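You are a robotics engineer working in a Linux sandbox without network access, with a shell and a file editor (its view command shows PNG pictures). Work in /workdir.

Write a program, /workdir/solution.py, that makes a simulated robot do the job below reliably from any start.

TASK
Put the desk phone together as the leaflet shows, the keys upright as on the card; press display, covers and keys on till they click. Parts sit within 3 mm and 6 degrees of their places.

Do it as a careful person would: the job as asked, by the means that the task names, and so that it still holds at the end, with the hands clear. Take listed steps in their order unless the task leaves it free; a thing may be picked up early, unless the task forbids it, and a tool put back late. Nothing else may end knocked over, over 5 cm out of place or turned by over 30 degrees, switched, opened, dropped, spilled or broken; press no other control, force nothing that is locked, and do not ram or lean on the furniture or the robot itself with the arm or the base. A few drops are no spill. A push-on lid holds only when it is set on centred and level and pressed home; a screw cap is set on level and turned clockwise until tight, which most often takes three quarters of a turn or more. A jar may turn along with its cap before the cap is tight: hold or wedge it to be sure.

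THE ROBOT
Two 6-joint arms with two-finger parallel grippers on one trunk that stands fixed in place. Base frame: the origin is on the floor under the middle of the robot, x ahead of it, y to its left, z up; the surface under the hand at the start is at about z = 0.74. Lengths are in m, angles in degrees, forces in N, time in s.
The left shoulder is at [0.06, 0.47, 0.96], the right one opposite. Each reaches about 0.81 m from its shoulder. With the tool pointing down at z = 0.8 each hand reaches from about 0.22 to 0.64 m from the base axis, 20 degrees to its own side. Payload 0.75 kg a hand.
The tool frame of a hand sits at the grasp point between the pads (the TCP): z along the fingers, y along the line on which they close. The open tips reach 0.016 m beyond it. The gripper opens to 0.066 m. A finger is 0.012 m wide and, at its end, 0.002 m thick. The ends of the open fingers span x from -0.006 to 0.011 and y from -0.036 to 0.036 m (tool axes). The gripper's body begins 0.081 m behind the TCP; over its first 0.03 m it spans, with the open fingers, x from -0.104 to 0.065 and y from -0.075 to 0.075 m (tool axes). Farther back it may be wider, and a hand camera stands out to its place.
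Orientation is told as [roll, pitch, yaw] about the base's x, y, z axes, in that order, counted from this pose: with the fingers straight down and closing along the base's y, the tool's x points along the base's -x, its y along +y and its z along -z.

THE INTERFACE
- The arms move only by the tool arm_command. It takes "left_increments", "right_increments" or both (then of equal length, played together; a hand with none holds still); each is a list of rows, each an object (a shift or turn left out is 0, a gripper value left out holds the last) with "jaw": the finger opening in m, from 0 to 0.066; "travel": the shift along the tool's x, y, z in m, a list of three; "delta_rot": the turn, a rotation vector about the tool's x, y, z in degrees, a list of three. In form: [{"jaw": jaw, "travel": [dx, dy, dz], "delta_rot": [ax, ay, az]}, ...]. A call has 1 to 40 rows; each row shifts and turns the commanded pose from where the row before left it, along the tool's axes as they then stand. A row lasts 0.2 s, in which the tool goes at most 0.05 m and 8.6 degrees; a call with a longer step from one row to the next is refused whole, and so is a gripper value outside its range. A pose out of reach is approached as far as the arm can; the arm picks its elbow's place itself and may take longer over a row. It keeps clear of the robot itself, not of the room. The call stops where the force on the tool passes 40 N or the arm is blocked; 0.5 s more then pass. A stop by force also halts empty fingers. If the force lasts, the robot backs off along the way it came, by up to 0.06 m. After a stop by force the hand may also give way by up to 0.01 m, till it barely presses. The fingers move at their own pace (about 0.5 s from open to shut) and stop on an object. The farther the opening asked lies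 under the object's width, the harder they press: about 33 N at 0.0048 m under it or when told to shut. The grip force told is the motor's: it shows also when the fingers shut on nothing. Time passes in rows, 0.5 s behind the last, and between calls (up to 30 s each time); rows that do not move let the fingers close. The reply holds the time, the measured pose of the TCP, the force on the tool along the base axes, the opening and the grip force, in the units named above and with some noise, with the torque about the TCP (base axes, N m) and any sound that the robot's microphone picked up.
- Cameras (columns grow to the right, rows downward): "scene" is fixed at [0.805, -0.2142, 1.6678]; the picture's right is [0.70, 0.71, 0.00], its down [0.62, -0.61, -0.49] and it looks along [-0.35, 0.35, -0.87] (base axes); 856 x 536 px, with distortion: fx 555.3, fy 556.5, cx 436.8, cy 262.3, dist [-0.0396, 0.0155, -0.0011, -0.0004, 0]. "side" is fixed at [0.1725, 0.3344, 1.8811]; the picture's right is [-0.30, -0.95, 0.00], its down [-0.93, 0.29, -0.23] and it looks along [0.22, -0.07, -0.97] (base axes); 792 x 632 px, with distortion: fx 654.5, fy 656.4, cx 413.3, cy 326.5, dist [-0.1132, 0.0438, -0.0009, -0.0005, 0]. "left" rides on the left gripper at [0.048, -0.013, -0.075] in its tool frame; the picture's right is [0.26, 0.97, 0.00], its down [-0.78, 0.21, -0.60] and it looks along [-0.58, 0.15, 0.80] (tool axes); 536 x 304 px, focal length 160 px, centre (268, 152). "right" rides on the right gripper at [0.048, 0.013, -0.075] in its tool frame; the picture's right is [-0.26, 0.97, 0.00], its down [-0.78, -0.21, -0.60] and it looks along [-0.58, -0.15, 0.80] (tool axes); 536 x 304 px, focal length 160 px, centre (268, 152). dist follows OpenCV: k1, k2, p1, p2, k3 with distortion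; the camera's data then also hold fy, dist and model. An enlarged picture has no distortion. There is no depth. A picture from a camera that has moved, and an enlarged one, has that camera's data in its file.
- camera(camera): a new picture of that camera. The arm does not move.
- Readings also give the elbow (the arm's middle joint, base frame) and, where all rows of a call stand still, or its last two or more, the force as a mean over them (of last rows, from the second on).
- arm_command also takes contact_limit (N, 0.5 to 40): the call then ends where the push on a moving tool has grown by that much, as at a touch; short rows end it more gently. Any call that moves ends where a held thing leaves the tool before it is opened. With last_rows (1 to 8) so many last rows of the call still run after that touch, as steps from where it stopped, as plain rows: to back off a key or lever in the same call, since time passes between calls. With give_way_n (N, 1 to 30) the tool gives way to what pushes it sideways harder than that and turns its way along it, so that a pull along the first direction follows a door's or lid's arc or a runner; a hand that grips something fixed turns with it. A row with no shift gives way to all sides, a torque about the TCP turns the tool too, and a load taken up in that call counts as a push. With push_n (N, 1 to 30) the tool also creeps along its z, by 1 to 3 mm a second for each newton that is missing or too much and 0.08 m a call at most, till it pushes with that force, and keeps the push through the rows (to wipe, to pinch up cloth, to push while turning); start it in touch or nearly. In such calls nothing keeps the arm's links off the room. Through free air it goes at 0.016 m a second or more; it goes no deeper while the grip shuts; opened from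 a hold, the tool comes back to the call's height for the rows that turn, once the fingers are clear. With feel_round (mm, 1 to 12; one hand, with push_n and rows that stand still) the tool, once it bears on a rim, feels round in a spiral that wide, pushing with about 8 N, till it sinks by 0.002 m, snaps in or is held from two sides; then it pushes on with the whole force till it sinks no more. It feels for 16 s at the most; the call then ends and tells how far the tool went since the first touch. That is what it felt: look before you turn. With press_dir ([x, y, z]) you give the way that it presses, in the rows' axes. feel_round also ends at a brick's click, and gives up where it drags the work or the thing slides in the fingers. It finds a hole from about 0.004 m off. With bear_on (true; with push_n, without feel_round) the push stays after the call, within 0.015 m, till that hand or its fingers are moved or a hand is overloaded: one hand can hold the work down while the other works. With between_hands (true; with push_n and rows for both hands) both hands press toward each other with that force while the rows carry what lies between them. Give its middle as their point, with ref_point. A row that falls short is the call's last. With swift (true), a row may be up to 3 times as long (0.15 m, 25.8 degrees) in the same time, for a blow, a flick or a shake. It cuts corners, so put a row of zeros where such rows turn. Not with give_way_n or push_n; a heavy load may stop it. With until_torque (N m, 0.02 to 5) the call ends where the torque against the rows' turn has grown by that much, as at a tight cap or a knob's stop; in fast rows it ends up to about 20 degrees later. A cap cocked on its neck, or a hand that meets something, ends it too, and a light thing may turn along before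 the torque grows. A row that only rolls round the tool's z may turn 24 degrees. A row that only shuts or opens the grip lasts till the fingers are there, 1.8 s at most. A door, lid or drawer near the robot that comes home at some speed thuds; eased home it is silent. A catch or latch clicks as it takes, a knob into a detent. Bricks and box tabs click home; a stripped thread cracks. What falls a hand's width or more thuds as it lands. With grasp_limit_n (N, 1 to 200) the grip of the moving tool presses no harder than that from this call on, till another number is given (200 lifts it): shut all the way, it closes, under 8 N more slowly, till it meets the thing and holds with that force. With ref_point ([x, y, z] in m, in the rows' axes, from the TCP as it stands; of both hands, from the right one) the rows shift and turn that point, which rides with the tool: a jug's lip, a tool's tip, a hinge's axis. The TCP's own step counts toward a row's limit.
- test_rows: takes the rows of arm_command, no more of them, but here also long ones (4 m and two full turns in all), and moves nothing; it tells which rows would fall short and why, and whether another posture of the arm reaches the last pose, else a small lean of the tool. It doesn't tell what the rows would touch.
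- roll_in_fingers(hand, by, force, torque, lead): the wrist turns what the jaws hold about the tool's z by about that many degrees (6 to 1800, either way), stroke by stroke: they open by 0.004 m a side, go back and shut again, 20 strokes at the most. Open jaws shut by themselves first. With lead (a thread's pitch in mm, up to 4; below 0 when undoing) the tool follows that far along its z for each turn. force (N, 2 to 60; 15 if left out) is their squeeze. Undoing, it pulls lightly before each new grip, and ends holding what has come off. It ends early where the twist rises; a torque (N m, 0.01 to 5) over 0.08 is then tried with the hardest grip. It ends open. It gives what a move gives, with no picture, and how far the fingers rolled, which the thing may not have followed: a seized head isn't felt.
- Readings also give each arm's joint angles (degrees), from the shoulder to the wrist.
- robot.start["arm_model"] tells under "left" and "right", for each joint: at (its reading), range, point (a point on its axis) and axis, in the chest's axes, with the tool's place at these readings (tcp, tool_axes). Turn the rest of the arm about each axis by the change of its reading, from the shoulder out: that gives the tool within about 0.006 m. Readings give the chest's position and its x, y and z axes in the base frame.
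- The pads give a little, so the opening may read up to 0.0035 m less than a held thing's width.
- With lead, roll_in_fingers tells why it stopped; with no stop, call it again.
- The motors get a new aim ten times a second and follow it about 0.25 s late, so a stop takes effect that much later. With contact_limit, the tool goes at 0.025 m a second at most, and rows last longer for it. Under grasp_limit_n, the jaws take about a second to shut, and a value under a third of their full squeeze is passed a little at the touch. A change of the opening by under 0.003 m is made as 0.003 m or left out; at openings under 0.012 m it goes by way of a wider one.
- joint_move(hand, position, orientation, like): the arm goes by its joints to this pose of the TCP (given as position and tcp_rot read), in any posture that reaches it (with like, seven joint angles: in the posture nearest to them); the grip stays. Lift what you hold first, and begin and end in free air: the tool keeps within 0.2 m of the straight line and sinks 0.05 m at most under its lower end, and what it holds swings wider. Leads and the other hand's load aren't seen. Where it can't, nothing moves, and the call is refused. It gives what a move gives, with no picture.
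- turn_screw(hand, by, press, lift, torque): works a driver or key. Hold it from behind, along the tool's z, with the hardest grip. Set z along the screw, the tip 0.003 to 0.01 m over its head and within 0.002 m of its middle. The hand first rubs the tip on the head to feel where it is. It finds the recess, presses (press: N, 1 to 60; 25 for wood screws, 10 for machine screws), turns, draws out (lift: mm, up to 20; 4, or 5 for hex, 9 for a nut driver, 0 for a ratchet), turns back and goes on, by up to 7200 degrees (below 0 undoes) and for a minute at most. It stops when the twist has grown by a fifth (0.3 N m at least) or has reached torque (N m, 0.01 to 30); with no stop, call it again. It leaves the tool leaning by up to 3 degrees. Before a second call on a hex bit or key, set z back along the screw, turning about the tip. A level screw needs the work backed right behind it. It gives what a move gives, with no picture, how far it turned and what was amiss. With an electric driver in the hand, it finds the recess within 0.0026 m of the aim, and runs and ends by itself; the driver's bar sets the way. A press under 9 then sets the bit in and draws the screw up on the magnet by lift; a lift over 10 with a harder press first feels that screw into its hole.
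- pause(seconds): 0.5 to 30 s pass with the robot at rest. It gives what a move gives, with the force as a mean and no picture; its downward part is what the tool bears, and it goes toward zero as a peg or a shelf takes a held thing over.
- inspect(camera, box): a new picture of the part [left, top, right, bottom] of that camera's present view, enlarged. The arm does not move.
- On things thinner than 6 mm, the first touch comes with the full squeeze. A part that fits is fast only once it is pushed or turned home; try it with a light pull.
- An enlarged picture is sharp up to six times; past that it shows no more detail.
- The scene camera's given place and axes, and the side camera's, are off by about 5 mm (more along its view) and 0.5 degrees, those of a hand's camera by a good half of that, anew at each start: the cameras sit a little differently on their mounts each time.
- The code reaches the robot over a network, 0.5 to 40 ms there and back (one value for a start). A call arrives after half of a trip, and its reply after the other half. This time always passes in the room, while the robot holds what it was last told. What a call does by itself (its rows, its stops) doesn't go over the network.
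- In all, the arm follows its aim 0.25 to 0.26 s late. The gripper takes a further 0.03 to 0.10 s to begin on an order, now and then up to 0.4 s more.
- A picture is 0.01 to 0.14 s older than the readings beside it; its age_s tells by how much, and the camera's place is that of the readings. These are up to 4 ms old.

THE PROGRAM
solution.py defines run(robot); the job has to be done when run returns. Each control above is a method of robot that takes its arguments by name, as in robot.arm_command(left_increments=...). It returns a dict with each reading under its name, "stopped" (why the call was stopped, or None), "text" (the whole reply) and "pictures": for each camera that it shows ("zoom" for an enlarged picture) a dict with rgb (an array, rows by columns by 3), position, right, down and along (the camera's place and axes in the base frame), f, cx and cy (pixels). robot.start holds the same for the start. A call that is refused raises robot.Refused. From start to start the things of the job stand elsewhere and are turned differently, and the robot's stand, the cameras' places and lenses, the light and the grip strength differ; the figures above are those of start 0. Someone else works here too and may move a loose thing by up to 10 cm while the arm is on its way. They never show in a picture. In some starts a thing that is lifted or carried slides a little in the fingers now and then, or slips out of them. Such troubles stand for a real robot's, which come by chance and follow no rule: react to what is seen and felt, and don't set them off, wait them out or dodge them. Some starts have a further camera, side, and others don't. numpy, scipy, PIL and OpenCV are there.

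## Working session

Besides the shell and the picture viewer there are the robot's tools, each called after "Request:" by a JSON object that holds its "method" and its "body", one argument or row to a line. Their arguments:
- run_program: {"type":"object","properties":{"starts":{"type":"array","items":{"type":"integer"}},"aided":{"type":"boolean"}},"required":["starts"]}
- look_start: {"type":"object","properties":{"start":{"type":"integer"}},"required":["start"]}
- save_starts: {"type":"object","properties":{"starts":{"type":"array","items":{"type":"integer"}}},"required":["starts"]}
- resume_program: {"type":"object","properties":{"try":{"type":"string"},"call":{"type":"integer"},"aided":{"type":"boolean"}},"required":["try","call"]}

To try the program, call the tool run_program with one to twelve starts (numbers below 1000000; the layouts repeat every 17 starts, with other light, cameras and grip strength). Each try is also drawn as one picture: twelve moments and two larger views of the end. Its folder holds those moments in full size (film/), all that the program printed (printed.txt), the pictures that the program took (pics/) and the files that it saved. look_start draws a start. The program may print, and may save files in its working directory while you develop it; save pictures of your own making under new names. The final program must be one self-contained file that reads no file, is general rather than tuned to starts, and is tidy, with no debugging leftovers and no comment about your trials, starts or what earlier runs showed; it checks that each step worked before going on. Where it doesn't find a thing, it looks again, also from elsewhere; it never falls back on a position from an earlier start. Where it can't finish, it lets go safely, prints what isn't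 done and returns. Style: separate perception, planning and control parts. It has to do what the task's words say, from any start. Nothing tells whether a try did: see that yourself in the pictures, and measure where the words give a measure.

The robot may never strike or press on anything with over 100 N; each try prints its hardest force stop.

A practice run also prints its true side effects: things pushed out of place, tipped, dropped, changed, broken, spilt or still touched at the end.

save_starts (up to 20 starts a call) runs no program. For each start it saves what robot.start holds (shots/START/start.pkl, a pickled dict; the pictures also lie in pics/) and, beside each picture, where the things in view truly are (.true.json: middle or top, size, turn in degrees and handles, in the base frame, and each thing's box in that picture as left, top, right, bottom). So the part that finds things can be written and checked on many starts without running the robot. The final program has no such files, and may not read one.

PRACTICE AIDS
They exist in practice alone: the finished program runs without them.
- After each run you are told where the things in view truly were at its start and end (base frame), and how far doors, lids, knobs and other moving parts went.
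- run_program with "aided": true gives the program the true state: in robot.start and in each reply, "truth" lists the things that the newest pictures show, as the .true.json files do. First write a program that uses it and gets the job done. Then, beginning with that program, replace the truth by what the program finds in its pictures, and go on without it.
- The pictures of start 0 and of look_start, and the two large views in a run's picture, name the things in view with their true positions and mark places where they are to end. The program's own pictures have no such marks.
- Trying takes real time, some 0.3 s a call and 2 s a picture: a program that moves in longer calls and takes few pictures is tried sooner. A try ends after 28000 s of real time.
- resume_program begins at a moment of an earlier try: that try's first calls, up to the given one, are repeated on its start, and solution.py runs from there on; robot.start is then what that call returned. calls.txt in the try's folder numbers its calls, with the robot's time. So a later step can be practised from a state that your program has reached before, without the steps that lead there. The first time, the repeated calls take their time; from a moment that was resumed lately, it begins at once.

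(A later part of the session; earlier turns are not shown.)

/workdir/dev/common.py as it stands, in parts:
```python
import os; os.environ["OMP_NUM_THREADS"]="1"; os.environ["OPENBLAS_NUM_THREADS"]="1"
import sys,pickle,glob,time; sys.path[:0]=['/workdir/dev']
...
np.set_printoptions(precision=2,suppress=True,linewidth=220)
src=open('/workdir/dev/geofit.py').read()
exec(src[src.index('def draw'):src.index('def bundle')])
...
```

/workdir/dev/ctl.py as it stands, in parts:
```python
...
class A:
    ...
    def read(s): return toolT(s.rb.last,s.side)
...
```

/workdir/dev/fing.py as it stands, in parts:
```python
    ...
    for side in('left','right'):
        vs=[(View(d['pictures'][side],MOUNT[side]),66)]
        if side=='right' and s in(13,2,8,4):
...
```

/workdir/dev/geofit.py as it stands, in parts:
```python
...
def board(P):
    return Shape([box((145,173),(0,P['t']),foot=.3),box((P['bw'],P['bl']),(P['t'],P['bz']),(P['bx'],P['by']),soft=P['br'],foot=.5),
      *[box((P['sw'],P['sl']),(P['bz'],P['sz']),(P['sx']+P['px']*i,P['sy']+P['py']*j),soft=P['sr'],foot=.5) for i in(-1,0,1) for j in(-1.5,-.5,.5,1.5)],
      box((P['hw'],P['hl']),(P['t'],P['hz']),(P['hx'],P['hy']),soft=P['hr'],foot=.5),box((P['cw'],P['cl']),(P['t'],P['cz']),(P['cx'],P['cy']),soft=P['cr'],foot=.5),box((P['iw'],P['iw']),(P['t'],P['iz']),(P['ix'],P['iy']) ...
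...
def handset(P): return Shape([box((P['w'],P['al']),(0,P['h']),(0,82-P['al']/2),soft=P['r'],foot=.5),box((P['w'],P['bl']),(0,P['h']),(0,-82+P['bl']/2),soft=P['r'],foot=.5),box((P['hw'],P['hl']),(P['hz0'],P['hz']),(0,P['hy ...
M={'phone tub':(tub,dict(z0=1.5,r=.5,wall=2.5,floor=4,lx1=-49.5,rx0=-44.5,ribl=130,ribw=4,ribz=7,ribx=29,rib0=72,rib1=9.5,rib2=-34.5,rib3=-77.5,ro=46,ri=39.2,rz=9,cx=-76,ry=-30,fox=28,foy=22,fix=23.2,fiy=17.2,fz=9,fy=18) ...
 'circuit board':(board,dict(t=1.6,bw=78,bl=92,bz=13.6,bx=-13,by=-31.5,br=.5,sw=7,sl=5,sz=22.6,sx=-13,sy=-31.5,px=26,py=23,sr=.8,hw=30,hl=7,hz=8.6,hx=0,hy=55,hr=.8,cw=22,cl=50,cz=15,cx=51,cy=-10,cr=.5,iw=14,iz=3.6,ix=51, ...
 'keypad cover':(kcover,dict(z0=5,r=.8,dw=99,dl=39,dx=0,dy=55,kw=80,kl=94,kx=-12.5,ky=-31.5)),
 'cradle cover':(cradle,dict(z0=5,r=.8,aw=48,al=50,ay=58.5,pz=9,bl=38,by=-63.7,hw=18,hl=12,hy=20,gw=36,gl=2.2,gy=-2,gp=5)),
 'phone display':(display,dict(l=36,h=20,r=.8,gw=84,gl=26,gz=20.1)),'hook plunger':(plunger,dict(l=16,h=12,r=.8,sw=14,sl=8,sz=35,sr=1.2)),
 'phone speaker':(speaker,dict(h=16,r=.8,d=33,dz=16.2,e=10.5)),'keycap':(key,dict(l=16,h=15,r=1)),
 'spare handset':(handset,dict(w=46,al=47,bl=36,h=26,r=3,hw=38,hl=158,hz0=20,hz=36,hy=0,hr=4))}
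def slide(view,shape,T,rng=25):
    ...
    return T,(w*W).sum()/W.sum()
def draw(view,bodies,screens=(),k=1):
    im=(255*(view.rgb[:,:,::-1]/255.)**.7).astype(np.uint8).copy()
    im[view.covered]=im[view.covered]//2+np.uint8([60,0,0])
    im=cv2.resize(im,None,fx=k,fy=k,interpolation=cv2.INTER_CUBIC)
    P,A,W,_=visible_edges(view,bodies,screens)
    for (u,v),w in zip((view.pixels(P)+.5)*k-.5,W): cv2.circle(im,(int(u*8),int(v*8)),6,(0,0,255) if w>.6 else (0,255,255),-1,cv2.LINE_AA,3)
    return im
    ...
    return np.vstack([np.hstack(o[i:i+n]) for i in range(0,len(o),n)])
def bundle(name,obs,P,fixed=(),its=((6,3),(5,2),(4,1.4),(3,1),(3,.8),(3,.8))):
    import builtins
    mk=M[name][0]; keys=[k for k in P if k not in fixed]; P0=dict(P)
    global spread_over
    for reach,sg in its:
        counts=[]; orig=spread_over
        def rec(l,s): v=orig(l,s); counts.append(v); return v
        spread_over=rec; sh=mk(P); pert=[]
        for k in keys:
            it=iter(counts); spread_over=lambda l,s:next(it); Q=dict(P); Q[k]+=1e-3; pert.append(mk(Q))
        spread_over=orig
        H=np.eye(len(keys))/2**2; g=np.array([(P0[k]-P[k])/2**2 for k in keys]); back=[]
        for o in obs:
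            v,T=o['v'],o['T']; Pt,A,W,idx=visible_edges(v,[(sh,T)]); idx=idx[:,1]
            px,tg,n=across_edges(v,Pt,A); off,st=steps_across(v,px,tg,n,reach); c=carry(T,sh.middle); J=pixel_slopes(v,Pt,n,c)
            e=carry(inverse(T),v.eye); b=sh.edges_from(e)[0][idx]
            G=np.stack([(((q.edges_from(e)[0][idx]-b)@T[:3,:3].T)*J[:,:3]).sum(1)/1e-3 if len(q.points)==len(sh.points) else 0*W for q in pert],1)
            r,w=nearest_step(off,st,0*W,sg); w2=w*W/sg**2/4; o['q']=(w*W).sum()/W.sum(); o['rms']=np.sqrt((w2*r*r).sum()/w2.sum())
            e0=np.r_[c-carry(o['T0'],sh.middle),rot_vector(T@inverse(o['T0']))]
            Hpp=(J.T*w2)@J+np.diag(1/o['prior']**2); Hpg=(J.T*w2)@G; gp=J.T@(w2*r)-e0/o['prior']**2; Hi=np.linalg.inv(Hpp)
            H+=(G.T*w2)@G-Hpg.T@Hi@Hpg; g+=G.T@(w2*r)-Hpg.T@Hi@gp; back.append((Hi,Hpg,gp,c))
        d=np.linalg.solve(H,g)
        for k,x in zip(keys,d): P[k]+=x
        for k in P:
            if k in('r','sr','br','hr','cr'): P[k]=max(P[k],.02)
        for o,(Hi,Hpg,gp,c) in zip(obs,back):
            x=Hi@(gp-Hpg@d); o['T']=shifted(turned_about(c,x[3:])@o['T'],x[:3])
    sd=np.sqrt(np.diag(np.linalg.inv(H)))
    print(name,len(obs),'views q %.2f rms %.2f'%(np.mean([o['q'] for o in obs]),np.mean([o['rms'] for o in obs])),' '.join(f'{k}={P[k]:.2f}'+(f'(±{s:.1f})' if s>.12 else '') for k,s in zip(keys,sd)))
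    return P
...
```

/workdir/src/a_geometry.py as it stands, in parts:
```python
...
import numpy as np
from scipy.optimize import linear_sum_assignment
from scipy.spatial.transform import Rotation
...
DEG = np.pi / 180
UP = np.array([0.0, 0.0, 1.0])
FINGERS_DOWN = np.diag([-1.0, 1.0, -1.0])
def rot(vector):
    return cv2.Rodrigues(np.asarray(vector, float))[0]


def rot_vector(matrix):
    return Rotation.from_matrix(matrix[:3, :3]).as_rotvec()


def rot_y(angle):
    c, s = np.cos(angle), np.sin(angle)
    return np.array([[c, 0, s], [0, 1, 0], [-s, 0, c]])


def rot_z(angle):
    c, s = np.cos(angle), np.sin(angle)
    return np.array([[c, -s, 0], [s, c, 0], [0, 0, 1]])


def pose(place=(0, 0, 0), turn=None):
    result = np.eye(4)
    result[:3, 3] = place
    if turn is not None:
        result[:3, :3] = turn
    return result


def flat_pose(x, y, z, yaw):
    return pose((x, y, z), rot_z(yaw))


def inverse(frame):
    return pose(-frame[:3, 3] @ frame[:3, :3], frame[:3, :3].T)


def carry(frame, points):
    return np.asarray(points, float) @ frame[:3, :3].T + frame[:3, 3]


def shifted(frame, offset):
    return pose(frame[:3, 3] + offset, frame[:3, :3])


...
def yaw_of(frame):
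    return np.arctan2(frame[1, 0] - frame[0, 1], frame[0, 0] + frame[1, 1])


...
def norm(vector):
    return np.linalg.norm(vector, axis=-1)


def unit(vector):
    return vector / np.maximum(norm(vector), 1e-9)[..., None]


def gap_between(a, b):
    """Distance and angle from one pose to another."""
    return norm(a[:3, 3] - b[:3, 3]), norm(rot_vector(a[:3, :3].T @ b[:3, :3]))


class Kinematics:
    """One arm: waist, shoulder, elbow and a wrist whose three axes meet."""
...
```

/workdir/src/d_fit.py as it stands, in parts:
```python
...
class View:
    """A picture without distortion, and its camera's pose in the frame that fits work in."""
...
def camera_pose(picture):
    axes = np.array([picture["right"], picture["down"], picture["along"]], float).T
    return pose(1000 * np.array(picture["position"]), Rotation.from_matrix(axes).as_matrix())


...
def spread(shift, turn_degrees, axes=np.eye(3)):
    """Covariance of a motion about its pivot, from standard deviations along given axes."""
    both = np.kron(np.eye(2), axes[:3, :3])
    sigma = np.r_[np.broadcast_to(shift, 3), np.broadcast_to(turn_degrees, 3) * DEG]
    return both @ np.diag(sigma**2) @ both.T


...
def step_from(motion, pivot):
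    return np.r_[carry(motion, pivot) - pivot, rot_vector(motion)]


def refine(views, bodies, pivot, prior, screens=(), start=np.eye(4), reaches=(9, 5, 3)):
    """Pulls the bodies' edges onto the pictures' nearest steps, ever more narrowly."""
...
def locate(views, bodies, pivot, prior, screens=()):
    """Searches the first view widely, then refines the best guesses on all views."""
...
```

```bash
cd /workdir; cat > src/e_hand.py <<'E'


class Fingers:
    """The two wedge-shaped fingers in the tool frame, at a given opening."""

    TIP = np.array([4.0, 0.0, 15.3])  # middle of the line between the fingertips
    # Points are (x, distance outward of the tip's inner edge, z).
    LINES = (((8.82, 1.57, 15.57), (14.61, 15.26, -14.43), 25),
             ((-0.74, -0.18, 14.8), (-18.78, 4.9, -35.2), 30),
             ((0.26, -0.18, 14.8), (7.82, 0.08, 15.57), 14),
             ((9.4, 0.38, 12.57), (16.53, 4.14, -24.43), 12))
    # Convex pieces as rows of (x, z, inner face, outer face): blade, knuckle and root.
    PIECES = (((8.9, 15.6, 0, 1.5), (-0.8, 14.9, -0.2, 1.5), (19.5, -39, 5.5, 26.5),
               (-25.5, -53, 6.6, 28), (-23, -60, 7, 28), (20, -60, 7, 28)),
              tuple((20 + 8.7 * np.cos(a), -51 + 8.7 * np.sin(a), 6, 27.5) for a in np.arange(12) * np.pi / 6),
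              ((20.5, -59, 7, 29), (-22, -59, 7, 29), (-22, -85, 7, 36), (17, -80, 7, 36)))

    def __init__(self, gap):
        def both(points):
            return [(np.array(points, float) + (0, gap / 2, 0)) * (1, side, 1) for side in (1, -1)]

        lines = [(a, b, count) for *ends, count in self.LINES for a, b in both(ends)]
        self.points = np.vstack([a + np.outer((np.arange(n) + 0.5) / n, b - a) for a, b, n in lines])
        self.along = np.vstack([np.tile(unit(b - a), (n, 1)) for a, b, n in lines])
        self.pieces = [hull for piece in self.PIECES
                       for hull in both([(x, y, z) for x, z, *faces in piece for y in faces])]

    def edges_from(self, eye):
        return self.points, self.points, np.ones(len(self.points))

    def hides(self, eye, points):
        return np.zeros(len(points), bool)

    def cover(self, view, tool):
        mask = np.zeros(view.covered.shape, np.uint8)
        for hull in self.pieces:
            pixels = np.clip(view.pixels(carry(tool, hull)), -20000, 20000)
            cv2.fillConvexPoly(mask, cv2.convexHull(pixels.round().astype(np.int32)), 1)
        width = 3 + 2 * round(view.f / 350)
        view.covered = cv2.dilate(mask, np.ones((width, width), np.uint8)) > 0


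class Hand:
    """Where an arm's tool and camera truly are for given motor readings."""

    ERROR_SPREAD = np.r_[np.array([1, 0.5, 0.7, 2.5, 1.5, 4]) * DEG, 1.5, 1.5, 1.2]

    def __init__(self, side):
        sign = 1 if side == "left" else -1
        self.kinematics = Kinematics((60, 470 * sign, 960))
        along = unit(np.array([-0.5767, 0.1528 * sign, 0.8025]))
        right = unit(np.cross(along, UP))
        self.told_mount = pose((48.1, -12.9 * sign, -75), np.c_[right, np.cross(along, right), along])
        self.mount = self.told_mount
        self.errors = np.zeros(9)  # joint offsets, then a shift of the shoulder

    def tool(self, q, errors=None):
        errors = self.errors if errors is None else errors
        return shifted(self.kinematics.tool(q + errors[:6]), errors[6:])

    def joints(self, tool):
        return self.kinematics.joints(shifted(tool, -self.errors[6:])) - self.errors[:6]

    def told_tool(self, picture):
        return camera_pose(picture) @ inverse(self.told_mount)

    def view(self, picture, gap):
        q = self.kinematics.joints(self.told_tool(picture))
        view = View(picture, self.tool(q) @ self.mount)
        view.joints, view.tool = q, self.tool(q)
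        Fingers(gap).cover(view, view.tool)
        return view

    def find_mount(self, pictures, gap):
        """Learns how the camera sits from where the fingers show in its pictures."""
        views = [View(picture, self.told_mount) for picture in pictures]
        fit = locate(views, [(Fingers(gap), np.eye(4))], self.told_mount[:3, 3], spread(3, 0.25))
        if fit.support > 0.5:
            self.mount = inverse(fit.motion) @ self.told_mount
        return fit.support > 0.5


@dataclass
class Sighting:
    """A landmark's pose in a hand's camera, and a matrix that whitens errors against it."""
    hand: Hand
    joints: np.ndarray
    seen: np.ndarray
    whiten: np.ndarray

    @classmethod
    def of(cls, hand, view, found, information):
        """The information is that of a motion about the landmark's origin, in base axes."""
        axes = np.kron(np.eye(2), found[:3, :3])
        lever = np.eye(6)
        lever[:3, 3:] = -np.cross(np.eye(3), found[:3, 3] - view.eye)
        noise = np.linalg.inv(information + 1e-9 * np.eye(6)) + lever @ spread(0.3, 0.12) @ lever.T
        whiten = np.linalg.inv(np.linalg.cholesky(axes.T @ noise @ axes))
        return cls(hand, view.joints, inverse(view.camera) @ found, whiten)

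    def miss(self, errors, landmark):
        off = inverse(self.hand.tool(self.joints, errors) @ self.hand.mount @ self.seen) @ landmark
        return self.whiten @ np.r_[off[:3, 3], cv2.Rodrigues(off[:3, :3])[0][:, 0]]


def calibrate(sightings, landmark):
    """Sets the hands' errors so that all sightings agree on one landmark that lies level."""
    hands = list({id(s.hand): s.hand for s in sightings}.values())

    def placed(x):
        return flat_pose(x[0], x[1], landmark[2, 3], x[2])

    def misses(x):
        errors = x[3:].reshape(-1, 9) * Hand.ERROR_SPREAD
        each = [s.miss(errors[hands.index(s.hand)], placed(x)) for s in sightings]
        return np.concatenate([x[3:]] + [miss / (1 + miss @ miss / 12) ** 0.25 for miss in each])

    start = np.r_[landmark[:2, 3], yaw_of(landmark), np.ravel([h.errors / Hand.ERROR_SPREAD for h in hands])]
    x = least_squares(misses, start, x_scale="jac", max_nfev=25).x
    for hand, errors in zip(hands, x[3:].reshape(-1, 9)):
        hand.errors = errors * Hand.ERROR_SPREAD
    return placed(x)
E
cat > src/g_control.py <<'E'


# ======================================================================================
# Control
# ======================================================================================

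class Link:
    """The robot's calls, and the newest readings that they gave."""

    def __init__(self, robot):
        self.robot, self.readings = robot, robot.start

    def call(self, name, **arguments):
        reply = getattr(self.robot, name)(**arguments)
        if "left_position" in reply:
            self.readings = reply
        return reply


class Arm:
    """Moves one arm in true coordinates, making up for its joints' friction."""

    OPEN = 66.0
    STILL = {"travel": [0, 0, 0]}
    LEAST_MOVE = np.array([0.04, 0.07, 0.1, 0.15, 0.12, 0.2]) * DEG

    def __init__(self, link, side):
        self.link, self.side, self.hand = link, side, Hand(side)
        self.lens = link.robot.start["pictures"][side]
        self.reading_bias = self.told_tool()[:3, 3] - self.hand.told_tool(self.lens)[:3, 3]
        self.aim = self.joints()  # what the motors were last told
        self.learnt_lag = np.zeros((2, 6))

    def reading(self, name):
        return self.link.readings[f"{self.side}_{name}"]

    def told_tool(self):
        turn = Rotation.from_euler("xyz", self.reading("tcp_rot"), degrees=True).as_matrix()
        return pose(1000 * np.array(self.reading("position")), turn @ FINGERS_DOWN)

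    def joints(self):
        return self.hand.kinematics.joints(shifted(self.told_tool(), -self.reading_bias))

    def tool(self):
        return self.hand.tool(self.joints())

    def gap(self):
        return 1000 * self.reading("finger_gap")

    def force(self):
        return np.array(self.link.readings.get(f"{self.side}_mean force", self.reading("contact_force")))

    # ---- pictures ----

    def picture(self, points=None, margin=0.0):
        """The whole view, or the part of it that holds the points and a margin round them."""
        if points is None:
            return self.link.call("camera", camera=self.side)["pictures"][self.side]
        whole = View(self.lens, self.tool() @ self.hand.mount)
        pixels = whole.pixels(points)
        border = margin * whole.f / norm(points - whole.eye).min()
        low, high = np.maximum(pixels.min(0) - border, 0), np.minimum(pixels.max(0) + border, whole.size)
        half = whole.size / 2 * np.clip(((high - low) / whole.size).max(), 1 / 6, 1)
        middle = np.clip((low + high) / 2, half, whole.size - half)
        frame = np.r_[middle - half, middle + half].round().astype(int)
        return self.link.call("inspect", camera=self.side, box=frame.tolist())["pictures"]["zoom"]

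    def look(self, points=None, margin=0.0):
        picture = self.picture(points, margin)
        offset = self.told_tool()[:3, 3] - self.hand.told_tool(picture)[:3, 3]
        self.reading_bias = self.reading_bias + 0.1 * np.clip(offset - self.reading_bias, -0.5, 0.5)
        return self.hand.view(picture, self.gap())

    # ---- motion ----

    def lag(self, q):
        """How far each joint trails its aim while its angle falls (row 0) or rises (row 1)."""
        load = (self.hand.kinematics.UPPER * np.sin(q[1]) + self.hand.kinematics.FORE * np.sin(q[1] + q[2]) - 450) / 100
        usual = np.array([[-0.2, -2.3 - 0.25 * load, -0.95 - 0.3 * load, -0.1, -0.15, -0.3],
                          [0.1, -0.1 - 0.2 * load, -0.05 - 0.05 * load, 0.15, 0.3, 0.25]])
        return usual * DEG + self.learnt_lag

    def play(self, aims, jaw=None, rest=0):
        """Sends joint aims as rows. Returns False if a stop cut them short."""
        rows, kinematics = [], self.hand.kinematics
        for aim in aims:
            before, after = kinematics.tool(self.aim), kinematics.tool(aim)
            distance, angle = gap_between(before, after)
            count = int(max(distance / 49, angle / (8.5 * DEG))) + 1
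            shift, turn = (after - before)[:3, 3] / count, rot_vector(inverse(before) @ after) / count
            for i in range(count):
                axes = before[:3, :3] @ rot(i * turn)
                rows.append({"travel": (shift @ axes / 1000).tolist(), "delta_rot": (turn / DEG).tolist()})
            self.aim = aim
        rows += [self.STILL] * max(rest, 0 if rows else 1)
        if jaw is not None:
            rows[0] = {**rows[0], "jaw": float(np.clip(jaw, 0, self.OPEN)) / 1000}
        for first in range(0, len(rows), 40):
            if self.link.call("arm_command", **{f"{self.side}_increments": rows[first:first + 40]})["stopped"]:
                self.aim = self.joints()
                return False
        return True

    def follow(self, path, jaw=None, rest=0, extra=np.zeros(6)):
        """Leads the joints along a path; one that has next to no way to go is left alone."""
        stands, aim, aims = self.joints(), self.aim, []
        rising, run = np.zeros(6, int), np.zeros(6)
        for q in path:
            moves = np.abs(q - stands) > self.LEAST_MOVE
            now = np.where(moves, q > stands, rising)
            run = np.where(now == rising, run, 0) + moves * np.abs(q - stands)
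            rising, stands = now, np.where(moves, q, stands)
            aim = np.where(moves, q + self.lag(q)[rising, np.arange(6)] + extra, aim)
            aims.append(aim)
        if not self.play(aims, jaw, rest):
            return False
        miss = np.clip(stands - self.joints(), -0.5 * DEG, 0.5 * DEG)
        self.learnt_lag[rising, np.arange(6)] += 0.35 * miss * (run > 0.6 * DEG) * (abs(self.force()[2]) < 5)
        return True

    def line(self, start, end, stride):
        """Joint angles along a straight way of the tool."""
        distance, angle = gap_between(start, end)
        turn = rot_vector(inverse(start) @ end)
        shares = eased(max(distance / stride, angle / (7 * DEG)))
        return [self.hand.joints(pose(start[:3, 3] + s * (end - start)[:3, 3], start[:3, :3] @ rot(s * turn)))
                for s in shares]

    def swing(self, start, end):
        """Joint angles along a way on which all joints turn evenly."""
        a, b = self.hand.joints(start), self.hand.joints(end)
        tools = [self.hand.tool(a + s * (b - a)) for s in np.linspace(0, 1, 7)]
        distance, angle = 6 * np.max([gap_between(p, q) for p, q in zip(tools, tools[1:])], 0)
        return [a + s * (b - a) for s in eased(max(distance / 42, angle / (7.5 * DEG)))]

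    def move(self, *poses, stride=35, jaw=None, rest=0):
        """Goes through the poses: straight where the tool keeps its bearing, else by the joints."""
        path, here = [], self.tool()
        for there in poses:
            straight = gap_between(here, there)[1] < 15 * DEG
            path += self.line(here, there, stride) if straight else self.swing(here, there)
            here = there
        return self.follow(path, jaw, rest)

    def settle(self, target, tolerance=0.7, tries=4):
        """Small corrections till the fingertips are at the target. Returns the miss."""
        tip, goal, extra = Fingers.TIP, self.hand.joints(target), np.zeros(6)
        for attempt in range(tries + 1):
            miss = carry(self.tool(), tip) - carry(target, tip)
            if attempt == tries or (norm(miss * (1, 1, 0.6)) < tolerance and gap_between(self.tool(), target)[1] < DEG):
                return miss
            before = self.joints()
            if not self.follow([goal], extra=extra):
                return miss
            stuck = np.abs(self.joints() - before) < 0.4 * np.abs(goal - before)
            extra = np.where(stuck, extra + np.clip(goal - self.joints(), -0.3 * DEG, 0.3 * DEG), 0)

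    def grip(self, jaw):
        self.play([], jaw)
        return self.gap()


def eased(rows):
    """Shares of a way for that many rows at full pace, with a gentle start and end."""
    count = int(np.ceil(rows)) + 1
    pace = np.minimum(np.minimum(np.arange(count) + 0.6, (count - np.arange(count)) * 0.6 - 0.2), 1)
    return np.cumsum(pace) / pace.sum()
E
sed -i 's/from scipy.optimize import linear_sum_assignment/from scipy.optimize import least_squares, linear_sum_assignment/' src/a_geometry.py
cat > dev/lib.py <<'E'
import os; os.environ["OMP_NUM_THREADS"]="1"; os.environ["OPENBLAS_NUM_THREADS"]="1"
import sys,pickle,glob,time
for _f in sorted(glob.glob('/workdir/src/*.py')): exec(compile(open(_f).read(),_f,'exec'))
cv2.setNumThreads(1)
np.set_printoptions(precision=2,suppress=True,linewidth=220)
_s=open('/workdir/dev/geofit.py').read(); exec(_s[_s.index('def draw'):_s.index('def bundle')])
def truthT(t): return flat_pose(t['centre'][0]*1000,t['centre'][1]*1000,740,t['yaw']*DEG)
def truthC(t,shape): return flat_pose(*(np.array(t['centre'])*1000-[0,0,shape.middle[2]]),t['yaw']*DEG)
SH={'phone tub':TUB,'circuit board':BOARD,'keypad cover':KEYPAD_COVER,'cradle cover':CRADLE_COVER,'phone display':DISPLAY,'hook plunger':PLUNGER,'phone speaker':SPEAKER,'spare handset':HANDSET}
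def down(x,y,z,yaw=0): return pose((x,y,z),rot_z(yaw*DEG)@FINGERS_DOWN)
class Rec:
    def __init__(s,robot): s.r=robot; s.start=robot.start; s.Refused=robot.Refused; s.log=[]; s.truth={t['name']:t for t in robot.start.get('truth',[])}
    def __getattr__(s,n):
        def f(**k):
            out=getattr(s.r,n)(**k)
            s.log.append((n,k,{a:b for a,b in out.items() if a not in('pictures','truth')}))
            s.truth.update({t['name']:t for t in out.get('truth',[])})
            for l in out['text'].split('\n'):
                if any(w in l.lower() for w in('sound','heard','click','thud','stopped')): print('   [%d]'%len(s.log),l[:130])
            return out
        return f
    def save(s): pickle.dump(s.log,open('log.pkl','wb'))
def aimed(eye,target,up,hand):
    """tool pose whose camera is at eye and sees target in the clear part"""
    z=unit(np.array(target)-eye); x=unit(np.array(up)-z*(z@up)); R=np.c_[x,np.cross(z,x),z]@rot_y(14*DEG)
    return pose(eye-R@hand.mount[:3,3],R)
def quick_cal(L,R,board):
    S=[]
    R.move(down(250,-400,1000)); 
    for arm in (L,R):
        pics=[arm.picture(),arm.picture(carry(arm.tool(),Fingers(66).points[np.abs(Fingers(66).points[:,2]-5)<12]),6)]
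        ok=arm.hand.find_mount(pics,arm.gap())
    b=board[:3,3]
    for arm,eyes in((L,[(b+(-40,0,230),(-1,0,0)),(b+(0,30,160),(-.3,1,0)),(b+(0,-30,160),(-.3,-1,0)),((480,250,1020),(-1,-.3,.3)),((300,250,960),(-.5,0,1)),((520,560,1020),(-.3,.5,1))]),
                    (R,[((330,-60,1080),(0,0,1)),((420,30,1020),(0,0,1)),((520,-150,1060),(0,0,1)),((300,-250,1100),(.5,0,1)),((330,60,950),(-.5,0,1))])):
        for i,(eye,up) in enumerate(eyes):
            arm.move(aimed(np.array(eye,float),b,np.array(up,float),arm.hand),rest=1)
            v=arm.look(carry(board,BOARD.corners),60 if i==0 else 25)
            piv=v.tool[:3,3]; fit=locate([v],[(BOARD,board)],piv,spread(7,3.5) if i==0 else spread(5,1.5))
            found=fit.motion@board; fit=refine([v],[(BOARD,found)],found[:3,3],spread(10,3),reaches=(4,3,3)); found=fit.motion@found
            if fit.support>.55:
                S.append(Sighting.of(arm.hand,v,found,fit.information)); board=calibrate(S,board)
            else: print('poor',arm.side,i,fit.support)
        print(arm.side,arm.hand.errors[:6]/DEG,arm.hand.errors[6:],'miss',np.array([norm(s.miss(s.hand.errors,board)) for s in S if s.hand is arm.hand]))
        arm.move(down(250,650 if arm is L else -400,1000))
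    return board
E
cat > solution.py <<'E'
import sys; sys.path.insert(0,'/workdir/dev')
from lib import *
def run(robot):
    rb=Rec(robot); link=Link(rb); L=Arm(link,'left'); R=Arm(link,'right')
    t0=time.process_time()
    R.move(down(250,-400,1000)); L.move(down(250,650,1000))
    for c in('scene','side'):
        try: link.call('camera',camera=c)
        except robot.Refused: pass
    B=truthT(rb.truth['circuit board']); B2=quick_cal(L,R,B); print('board',B2[:3,3]-B[:3,3],(yaw_of(B2)-yaw_of(B))/DEG,'cpu',time.process_time()-t0)
    shots=[]
    for n,t in list(rb.truth.items()):
        sh=SH.get(n,KEY); T=truthT(t); c=T[:3,3]
        arm=L if np.hypot(c[0]-60,c[1]-470)<570 else R if np.hypot(c[0]-60,c[1]+470)<570 else None
        if arm is None: continue
        b=np.arctan2(c[1]-arm.hand.kinematics.shoulder[1],c[0]-60)/DEG
        out=[]
        for yaw,h in((b,90),(b+(70 if len(shots)%4 else -70),60)) if n in SH else ((b,55),):
            P=down(c[0],c[1],740+h+sh.high[2]*.5,yaw); arm.move(shifted(arm.tool(),(0,0,40)),shifted(P,(0,0,40)),P); m0=arm.tool()[:3,3]-P[:3,3]; t1=len(rb.log); m=arm.settle(P); k=len(rb.log)-t1
            v=arm.look(carry(T,sh.corners),12); f=locate([v],[(sh,T)],carry(T,sh.middle),spread((4,4,2),(.5,.5,2)))
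            st=step_from(f.motion,carry(T,sh.middle)); shots.append((n,arm.side,v.rgb,v.f,v.centre,v.camera,v.covered,T,f.motion))
            print(n[:12].ljust(12),arm.side[0],'m0',m0.round(1),'m',m.round(1),k,'fit %.2f'%f.support,st[:3],st[3:]/DEG)
        arm.move(shifted(arm.tool(),(0,0,60)))
        if arm is R: R.move(down(300,-350,900))
    print(L.learnt_lag/DEG,R.learnt_lag/DEG,'cpu',time.process_time()-t0)
    pickle.dump(shots,open('shots.pkl','wb')); rb.save(); print('.'*1500)
E
```

```text
(no output)
```

Request:
{"method": "run_program", "body": {
  "starts": [13,2,8],
  "aided": true
}}

```text
start 13: the program ran to its end; ended at 193 s after 140 calls; force stops 0; side effects: none; picture: runs/008_start13/film.png
truly, at the start (base frame, m): phone tub middle [0.51, 0.315, 0.752], turned -88.0 degrees; circuit board middle [0.401, 0.529, 0.751], turned -85.0 degrees; phone speaker middle [0.344, 0.343, 0.748], turned 102.0 degrees; hook plunger middle [0.644, 0.43, 0.757], turned -80.0 degrees; spare handset middle [0.545, -0.104, 0.758], turned -36.0 degrees; phone display middle [0.407, -0.019, 0.75], turned -47.0 degrees; cradle cover middle [0.388, 0.717, 0.749], turned -136.0 degrees; keypad cover middle [0.597, 0.566, 0.746], turned -4.0 degrees; eight keycap middle [0.492, 0.174, 0.747], turned -92.0 degrees; star keycap middle [0.376, 0.124, 0.747], turned -164.0 degrees; three keycap middle [0.616, 0.157, 0.747], turned 0.0 degrees; five keycap middle [0.364, 0.262, 0.747], turned -122.0 degrees; pound keycap middle [0.525, 0.026, 0.747], turned 109.0 degrees; one keycap middle [0.571, 0.095, 0.747], turned 114.0 degrees; seven keycap middle [0.308, 0.108, 0.747], turned -59.0 degrees; zero keycap middle [0.67, 0.356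, 0.747], turned -148.0 degrees
truly, at the end (base frame, m): phone tub middle [0.51, 0.315, 0.752], turned -88.0 degrees; circuit board middle [0.401, 0.529, 0.751], turned -85.0 degrees; phone speaker middle [0.344, 0.343, 0.748], turned 102.0 degrees; hook plunger middle [0.644, 0.43, 0.757], turned -80.0 degrees; spare handset middle [0.545, -0.104, 0.758], turned -36.0 degrees; phone display middle [0.407, -0.019, 0.75], turned -47.0 degrees; cradle cover middle [0.371, 0.735, 0.749], turned -137.0 degrees; keypad cover middle [0.581, 0.66, 0.746], turned -2.0 degrees; eight keycap middle [0.492, 0.174, 0.747], turned -92.0 degrees; star keycap middle [0.376, 0.124, 0.747], turned -164.0 degrees; three keycap middle [0.616, 0.157, 0.747], turned 0.0 degrees; five keycap middle [0.365, 0.262, 0.747], turned -122.0 degrees; pound keycap middle [0.525, 0.026, 0.747], turned 109.0 degrees; one keycap middle [0.571, 0.095, 0.747], turned 114.0 degrees; seven keycap middle [0.308, 0.108, 0.747], turned -59.0 degrees; zero keycap middle [0.67, 0.356, 0.747], turned -148.0 degrees
] m [  9.   -5.6 -29.4] 4 fit 0.83 [-2.77  0.93  0.08] [-0.06  0.08  0.06]
cradle cover l m0 [ 28.    0.4 -35.9] m [-10.6  19.4 -28.2] 4 fit 0.54 [-11.07  10.63  -0.08] [-0.15 -0.15  0.11]
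keypad cover l m0 [ 16.7   3.6 -23.6] m [18.   3.9  3.7] 4 fit 0.24 [4.87 2.25 1.87] [-0.18 -0.33  3.  ]
keypad cover l m0 [ 18.8 -15.6 -19.2] m [13.5 38.6  3.5] 4 fit 0.33 [-17.41   5.72   1.88] [-0.35  0.11  3.36]
eight keycap l m0 [ 5.9 19.2 -8.2] m [3.4 0.2 5.9] 4 fit 0.84 [1.7  2.41 0.92] [-0.22 -0.33  0.06]
star keycap  l m0 [ -2.2  17.9 -23.6] m [ 5.2  2.1 -1.6] 4 fit 0.82 [2.97 1.17 0.62] [-0.29 -0.15  0.37]
five keycap  l m0 [ 15.2  41.  -32.4] m [ 7.3 -2.4 -7.4] 4 fit 0.83 [ 3.97 -0.4  -0.11] [-0.2  -0.53  0.45]
seven keycap l m0 [  8.2  23.  -24.6] m [ 1.   3.3 -4.7] 4 fit 0.77 [-0.26 -1.6  -0.04] [-0.19 -0.13 -0.61]
[[-6.3  -3.33 -4.03 -1.32  2.81 -4.58]
 [-0.75 -0.77  2.26  4.3  10.05 -1.7 ]] [[ 0.21  0.81  0.63 -0.33 -0.2   0.14]
 [ 0.1   0.89  0.61 -0.17 -0.16  0.3 ]] cpu 10.42024675
............................................................................................................................................................................................................................................................................................................................................................................................................................................................................................................................................................................................................................................................................................................................................................................................................................................................................................................................................................................................................................................................................................................................................................................................................................................................................................................................................................................................................................................................................................................................................................

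start 2: the program ran to its end; ended at 211 s after 150 calls; force stops 0; side effects: none; picture: runs/008_start2/film.png
truly, at the start (base frame, m): phone tub middle [0.501, 0.171, 0.752], turned -89.0 degrees; circuit board middle [0.374, 0.394, 0.751], turned -97.0 degrees; phone speaker middle [0.362, 0.522, 0.748], turned -126.0 degrees; hook plunger middle [0.611, -0.052, 0.757], turned 150.0 degrees; spare handset middle [0.627, -0.194, 0.758], turned -38.0 degrees; phone display middle [0.354, 0.061, 0.75], turned -92.0 degrees; cradle cover middle [0.499, 0.577, 0.749], turned -83.0 degrees; keypad cover middle [0.586, 0.388, 0.746], turned 0.0 degrees; eight keycap middle [0.39, -0.212, 0.747], turned -165.0 degrees; star keycap middle [0.4, 0.034, 0.747], turned -168.0 degrees; three keycap middle [0.31, -0.067, 0.747], turned -54.0 degrees; five keycap middle [0.401, -0.004, 0.747], turned 163.0 degrees; pound keycap middle [0.361, -0.05, 0.747], turned 125.0 degrees; one keycap middle [0.535, 0.009, 0.747], turned -95.0 degrees; seven keycap middle [0.569, -0.047, 0.747], turned 47.0 degrees; zero keycap middle [0.385, -0.103, 0.747], turned -88.0 degrees
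truly, at the end (base frame, m): phone tub middle [0.508, 0.182, 0.752], turned -89.0 degrees; circuit board middle [0.374, 0.394, 0.751], turned -97.0 degrees; phone speaker middle [0.362, 0.522, 0.748], turned -126.0 degrees; hook plunger middle [0.611, -0.052, 0.757], turned 150.0 degrees; spare handset middle [0.627, -0.194, 0.758], turned -38.0 degrees; phone display middle [0.381, 0.1, 0.75], turned -73.0 degrees; cradle cover middle [0.499, 0.577, 0.749], turned -83.0 degrees; keypad cover middle [0.586, 0.388, 0.746], turned 0.0 degrees; eight keycap middle [0.39, -0.212, 0.747], turned -165.0 degrees; star keycap middle [0.432, 0.053, 0.747], turned 155.0 degrees; three keycap middle [0.31, -0.067, 0.747], turned -54.0 degrees; five keycap middle [0.401, -0.004, 0.747], turned 163.0 degrees; pound keycap middle [0.361, -0.05, 0.747], turned 125.0 degrees; one keycap middle [0.535, 0.009, 0.747], turned -95.0 degrees; seven keycap middle [0.569, -0.047, 0.747], turned 47.0 degrees; zero keycap middle [0.385, -0.103, 0.747], turned -88.0 degrees
 0.4] 4 fit 0.83 [-3.26  0.41  0.27] [ 0.04 -0.25  0.34]
keypad cover l m0 [-23.  -41.7 -28.7] m [15.8 -1.2  4.6] 4 fit 0.84 [-2.57  0.39 -0.05] [-0.33 -0.26  0.2 ]
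keypad cover l m0 [-10.6   7.8 -19.8] m [ -8.5   1.9 -13.7] 4 fit 0.86 [-2.93  0.11 -0.61] [ 0.12 -0.3   0.4 ]
eight keycap r m0 [1.2 2.3 4.3] m [-0.6  1.5  0.5] 4 fit 0.85 [ 0.61 -1.04 -0.14] [-0.01  0.03  0.74]
star keycap  l m0 [-33.9 -23.7 -35.7] m [-33.3 -21.1 -23.6] 4 fit 0.26 [-1.22 12.18 -0.22] [-0.12 -0.01 -0.44]
three keycap r m0 [ 22.6 -60.2  76.2] m [ 22.5 -58.2  76.5] 4 fit 0.84 [-0.75 -2.81  0.04] [ 0.19 -0.06  0.73]
pound keycap r m0 [ 24.3 -76.5  79.4] m [ 29.5 -73.   77.9] 4 fit 0.84 [-0.37 -2.13 -0.1 ] [0.21 0.   0.73]
zero keycap  r m0 [  6.8 -85.   74.5] m [ 10.2 -67.6  68.2] 4 fit 0.81 [-1.   -1.21  0.22] [ 0.21 -0.08  0.24]
[[ 0.51 -3.89 -3.27 -4.77  2.15  1.5 ]
 [ 4.79 -0.65  1.5  -0.52  5.26  4.47]] [[ 0.56  1.62 -0.44 -0.15 -2.29 -1.46]
 [ 1.81  2.23  0.41 -0.21 -0.61 -0.34]] cpu 9.877684262999999
............................................................................................................................................................................................................................................................................................................................................................................................................................................................................................................................................................................................................................................................................................................................................................................................................................................................................................................................................................................................................................................................................................................................................................................................................................................................................................................................................................................................................................................................................................................................................................

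start 8: the program ran to its end; ended at 213 s after 158 calls; force stops 1, the hardest at 40 N; side effects: none; picture: runs/008_start8/film.png
truly, at the start (base frame, m): phone tub middle [0.502, 0.171, 0.752], turned -90.0 degrees; circuit board middle [0.393, 0.404, 0.751], turned -89.0 degrees; phone speaker middle [0.316, 0.284, 0.748], turned 6.0 degrees; hook plunger middle [0.682, 0.08, 0.757], turned 43.0 degrees; spare handset middle [0.434, -0.233, 0.758], turned -90.0 degrees; phone display middle [0.343, 0.097, 0.75], turned -96.0 degrees; cradle cover middle [0.434, 0.618, 0.749], turned 103.0 degrees; keypad cover middle [0.617, 0.414, 0.746], turned -171.0 degrees; eight keycap middle [0.307, 0.224, 0.747], turned -167.0 degrees; star keycap middle [0.289, 0.003, 0.747], turned 113.0 degrees; three keycap middle [0.668, 0.151, 0.747], turned 176.0 degrees; five keycap middle [0.559, -0.079, 0.747], turned -38.0 degrees; pound keycap middle [0.354, -0.091, 0.747], turned -65.0 degrees; one keycap middle [0.638, 0.06, 0.747], turned 36.0 degrees; seven keycap middle [0.395, -0.019, 0.747], turned -116.0 degrees; zero keycap middle [0.375, 0.218, 0.747], turned 90.0 degrees
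truly, at the end (base frame, m): phone tub middle [0.502, 0.171, 0.752], turned -90.0 degrees; circuit board middle [0.393, 0.404, 0.751], turned -89.0 degrees; phone speaker middle [0.316, 0.284, 0.748], turned 6.0 degrees; hook plunger middle [0.682, 0.08, 0.757], turned 43.0 degrees; spare handset middle [0.394, -0.304, 0.758], turned -128.0 degrees; phone display middle [0.343, 0.097, 0.75], turned -96.0 degrees; cradle cover middle [0.434, 0.618, 0.749], turned 103.0 degrees; keypad cover middle [0.617, 0.414, 0.746], turned -171.0 degrees; eight keycap middle [0.307, 0.224, 0.747], turned -167.0 degrees; star keycap middle [0.289, 0.003, 0.747], turned 113.0 degrees; three keycap middle [0.668, 0.151, 0.747], turned 176.0 degrees; five keycap middle [0.559, -0.079, 0.747], turned -38.0 degrees; pound keycap middle [0.354, -0.091, 0.747], turned -65.0 degrees; one keycap middle [0.638, 0.06, 0.747], turned 36.0 degrees; seven keycap middle [0.395, -0.019, 0.747], turned -116.0 degrees; zero keycap middle [0.375, 0.218, 0.747], turned 90.0 degrees
2.77 -0.81] [-0.03  0.24  0.23]
keypad cover l m0 [ -8.9   1.2 -11.7] m [1.3 0.4 7.8] 4 fit 0.85 [-2.76 -2.01 -1.15] [-0.23  0.04  0.24]
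eight keycap l m0 [ -9.5  -4.2 -24.5] m [ 0.9  1.2 -0.7] 4 fit 0.81 [-5.2  -1.17  0.6 ] [-0.25 -0.14 -0.36]
star keycap  l m0 [ -9.6   0.8 -35.8] m [-4.4 -4.9 -3.3] 4 fit 0.78 [-6.42 -0.44  1.17] [-0.3  -0.11 -0.  ]
pound keycap r m0 [ 12.7 -62.3  75.8] m [  9.6 -53.8  76.9] 4 fit 0.85 [-5.43 -2.09  0.11] [ 0.19 -0.13  0.71]
   [144] stopped in row 20 (right hand): the force on the tool passed its limit at 40 N (the readings are from after the stop); the command
seven keycap r m0 [ 48.3 -50.8 -47.5] m [ 46.9 -50.6 -47.2] 4 fit 0.78 [-5.95 -2.23 -0.59] [-0.12  0.23  0.2 ]
zero keycap  l m0 [-10.9  11.9 -32.1] m [-12.9   8.4 -29.2] 4 fit 0.84 [-4.89 -0.67 -0.15] [-0.03  0.06 -0.37]
[[ 1.08 -3.45 -2.13 -3.3   2.16  2.43]
 [ 2.24  0.23  1.12 -0.72  3.25  3.63]] [[ 0.66 -0.63 -0.63  0.05 -0.61 -1.22]
 [ 1.63  1.67 -0.2   0.06  1.03 -0.03]] cpu 10.0640952
............................................................................................................................................................................................................................................................................................................................................................................................................................................................................................................................................................................................................................................................................................................................................................................................................................................................................................................................................................................................................................................................................................................................................................................................................................................................................................................................................................................................................................................................................................................................................................
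```

```bash
cd /workdir; head -12 runs/008_start13/printed.txt | cut -c1-200; cat > dev/drift.py <<'E'
from lib import *
def toolT(r,side): return pose(1000*np.array(r[side+'_position']),Rotation.from_euler('xyz',r[side+'_tcp_rot'],degrees=True).as_matrix()@FINGERS_DOWN)
log=pickle.load(open(sys.argv[1]+'/log.pkl','rb')); st=pickle.load(open(f'shots/{int(sys.argv[1].split("start")[1])%17}/start.pkl','rb'))
C={s:toolT(st,s) for s in('left','right')}
for i,(n,k,o) in enumerate(log[:int(sys.argv[2])]):
    if n!='arm_command': continue
    for s in C:
        if s+'_increments' in k:
            for r in k[s+'_increments']: C[s]=C[s]@pose(np.array(r['travel'])*1000,rot(np.array(r.get('delta_rot',[0,0,0]))*DEG))
            T=toolT(o,s); extra=[l for l in o['text'].split('\n') if not l.startswith(('left','right','chest','time'))]
            print(i,s[0],len(k[s+'_increments']),o['time_s'],(C[s]-T)[:3,3].round(),(rot_vector(C[s]@inverse(T))/DEG).round(1),o[s+'_joint angles'],' '.join(extra)[:200])
E
python3 dev/drift.py runs/008_start13 50
```

```text
left [-0.   -0.03  0.05 -0.04 -0.44 -1.57] [ 0.    0.   -1.08] miss [1.11 1.84 1.63 1.94 1.76 1.23]
right [-0.3   0.07  0.37  1.01 -1.28 -2.03] [-0.03  0.63  0.72] miss [0.84 1.84 2.05 2.62 0.95]
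board [-0.61  1.91  0.  ] 0.3039250996280816 cpu 7.0855033810000005
phone tub    l m0 [ 33.3  39.7 -15. ] m [36.2 30.3 -4.8] 4 fit 0.73 [ 3.74  3.21 -5.04] [-0.69  0.86  0.19]
phone tub    l m0 [37.9 33.  -9.5] m [32.6 24.2 -0.3] 4 fit 0.74 [ 3.33  2.17 -0.91] [0.06 1.54 0.04]
circuit boar l m0 [ 25.8  38.2 -38.4] m [ 15.5  21.3 -28.2] 4 fit 0.81 [-1.67  1.63  0.27] [-0.06  0.2   0.33]
circuit boar l m0 [ 21.5  20.7 -38.7] m [ 12.1  15.7 -28.3] 4 fit 0.83 [-0.47  1.37  0.46] [0.03 0.19 0.4 ]
phone speake l m0 [ 24.   25.2 -33.5] m [26.3 14.4 -6.1] 4 fit 0.75 [0.71 1.72 0.51] [-0.02 -0.    0.  ]
phone speake l m0 [ 22.3  13.6 -32.8] m [32.1  4.8 -1.6] 4 fit 0.77 [1.29 1.68 0.09] [ 0.13 -0.04 -0.  ]
phone displa r m0 [1.4 3.  7.6] m [2.1 2.6 5.3] 4 fit 0.85 [2.14 1.2  0.2 ] [0.12 0.07 0.94]
phone displa r m0 [0.9 1.9 3.9] m [0.6 1.4 4. ] 4 fit 0.84 [ 2.44  0.92 -0.27] [-0.03 -0.07  0.87]
cradle cover l m0 [  8.9  31.5 -54.3] m [  9.   -5.6 -29.4] 4 fit 0.83 [-2.77  0.93  0.08] [-0.06  0.08  0.06]
0 r 12 3.0 [-1. -3.  0.] [-0.8  0.1  0.1] [19.8, -30.6, 0.0, 128.9, 0.7, 79.9, 19.6] 
1 l 10 5.5 [1. 3. 2.] [0.5 0.4 0.2] [-43.6, -16.9, 0.0, 119.7, 0.6, 77.3, -44.1] 
4 r 2 6.6 [ 1.  0. -2.] [-1.3  0.9 -0.1] [19.3, -29.8, 0.0, 129.1, 0.9, 80.1, 19.1] 
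9 l 9 10.3 [ 3.  2. -1.] [0.6 0.1 0.2] [-11.7, 8.7, 0.0, 111.5, -0.3, 63.1, -11.7] 
11 l 12 13.6 [-1.  1. -4.] [ 0.3  0.3 -0.2] [-6.3, 19.4, 0.0, 111.8, -3.6, 53.1, -77.5] 
13 l 22 18.9 [1. 3. 7.] [ 0.7 -1.   0.1] [-13.4, 15.7, 0.0, 116.9, 2.9, 51.7, 56.9] 
15 l 17 22.6 [-22. -49.  21.] [ 4.1  5.1 -3.2] [21.8, 51.6, 0.0, 37.9, -27.4, 125.5, 25.3] 
17 l 14 26.3 [-29. -39.  40.] [ 2.4  4.4 -3.5] [48.1, 32.8, 0.0, 103.4, -45.8, 92.5, 1.2] 
19 l 15 30.3 [-13. -46.  37.] [ 4.1  5.2 -3. ] [-13.6, 57.7, 0.0, 31.0, -4.0, 120.4, -47.7] 
21 l 11 33.3 [ -4. -36.  72.] [ 5.4  4.6 -3. ] [-52.8, -8.2, 0.0, 123.8, 7.6, 64.5, -54.6] 
22 r 20 37.8 [ 0.  4. -5.] [-0.3  0.5  0.2] [49.0, 12.0, 0.0, 112.0, 113.5, 36.0, 51.6] 
24 r 6 40.3 [ 2. -0. -5.] [-0.1  0.4  0.1] [46.3, 40.8, 0.0, 75.2, 95.2, 46.0, 68.0] 
26 r 8 43.2 [ 1. -2. -5.] [-0.4 -0.  -0.1] [22.0, 38.5, 0.0, 74.1, 84.3, 76.9, 70.0] 
28 r 10 46.3 [-2.  0. -0.] [-0.5 -0.  -0.2] [29.5, -19.2, 0.0, 143.6, 107.0, 50.3, 79.4] 
30 r 13 50.1 [-1.  2. -6.] [-0.2  0.2  0.2] [55.5, 45.9, 0.0, 83.9, 124.6, 42.3, 13.5] 
32 r 18 55.1 [-1. -2. -1.] [-1.  -0.1 -0. ] [19.5, -30.2, 0.0, 128.4, -0.2, 81.4, 21.1] 
33 l 24 60.5 [-34. -42.  16.] [ 4.   5.1 -3.2] [12.9, 34.0, 0.0, 85.8, 2.6, 54.7, -6.6] 
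34 l 1 61.2 [-29. -44.  35.] [ 3.4  3.3 -3.3] [13.0, 33.0, 0.0, 86.2, 2.6, 54.3, -6.4] 
35 l 1 62.0 [-28. -45.  36.] [ 3.3  3.4 -2.9] [13.4, 32.7, 0.0, 86.2, 1.9, 54.3, -6.1] 
36 l 1 62.7 [-27. -46.  35.] [ 3.5  3.3 -3. ] [13.7, 32.3, 0.0, 86.2, 1.7, 54.6, -5.7] 
37 l 1 63.5 [-31. -44.  17.] [ 4.1  5.1 -3.2] [14.4, 33.1, 0.0, 85.3, 0.9, 55.4, -4.7] 
39 l 19 68.0 [-39. -40.  12.] [ 4.   5.4 -3.1] [13.8, 37.1, 0.0, 85.5, 1.7, 51.3, -77.4] 
40 l 1 68.8 [-32. -43.  34.] [ 3.5  3.4 -3.1] [13.9, 36.4, 0.0, 86.9, 1.6, 51.2, -75.9] 
41 l 1 69.5 [-28. -44.  37.] [ 3.3  2.9 -3.2] [14.4, 35.9, 0.0, 86.6, 1.0, 51.4, -75.0] 
42 l 1 70.2 [-30. -44.  35.] [ 3.2  3.3 -2.8] [14.9, 35.6, 0.0, 86.5, 0.2, 51.6, -74.6] 
43 l 1 71.0 [-31. -45.  35.] [ 3.2  3.4 -3.1] [15.3, 35.5, 0.0, 86.5, 0.6, 52.0, -74.0] 
45 l 3 72.3 [-25. -47.  35.] [ 3.2  2.9 -2.8] [15.2, 28.6, 0.0, 86.4, 1.4, 52.4, -74.5] 
46 l 21 77.1 [-26. -35.  40.] [ 4.   5.6 -3.1] [-16.5, 20.3, 0.0, 116.4, 6.0, 39.6, -9.5] 
47 l 1 77.8 [-22. -35.  52.] [ 4.5  4.1 -3.2] [-15.0, 19.2, 0.0, 117.4, 5.7, 40.2, -9.4] 
48 l 1 78.5 [-22. -35.  52.] [ 4.5  4.3 -3.4] [-14.7, 18.4, 0.0, 118.2, 5.1, 40.3, -8.8] 
49 l 1 79.3 [-21. -35.  52.] [ 4.6  4.4 -3.2] [-14.3, 17.8, 0.0, 118.4, 4.6, 40.5, -8.5] 
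```

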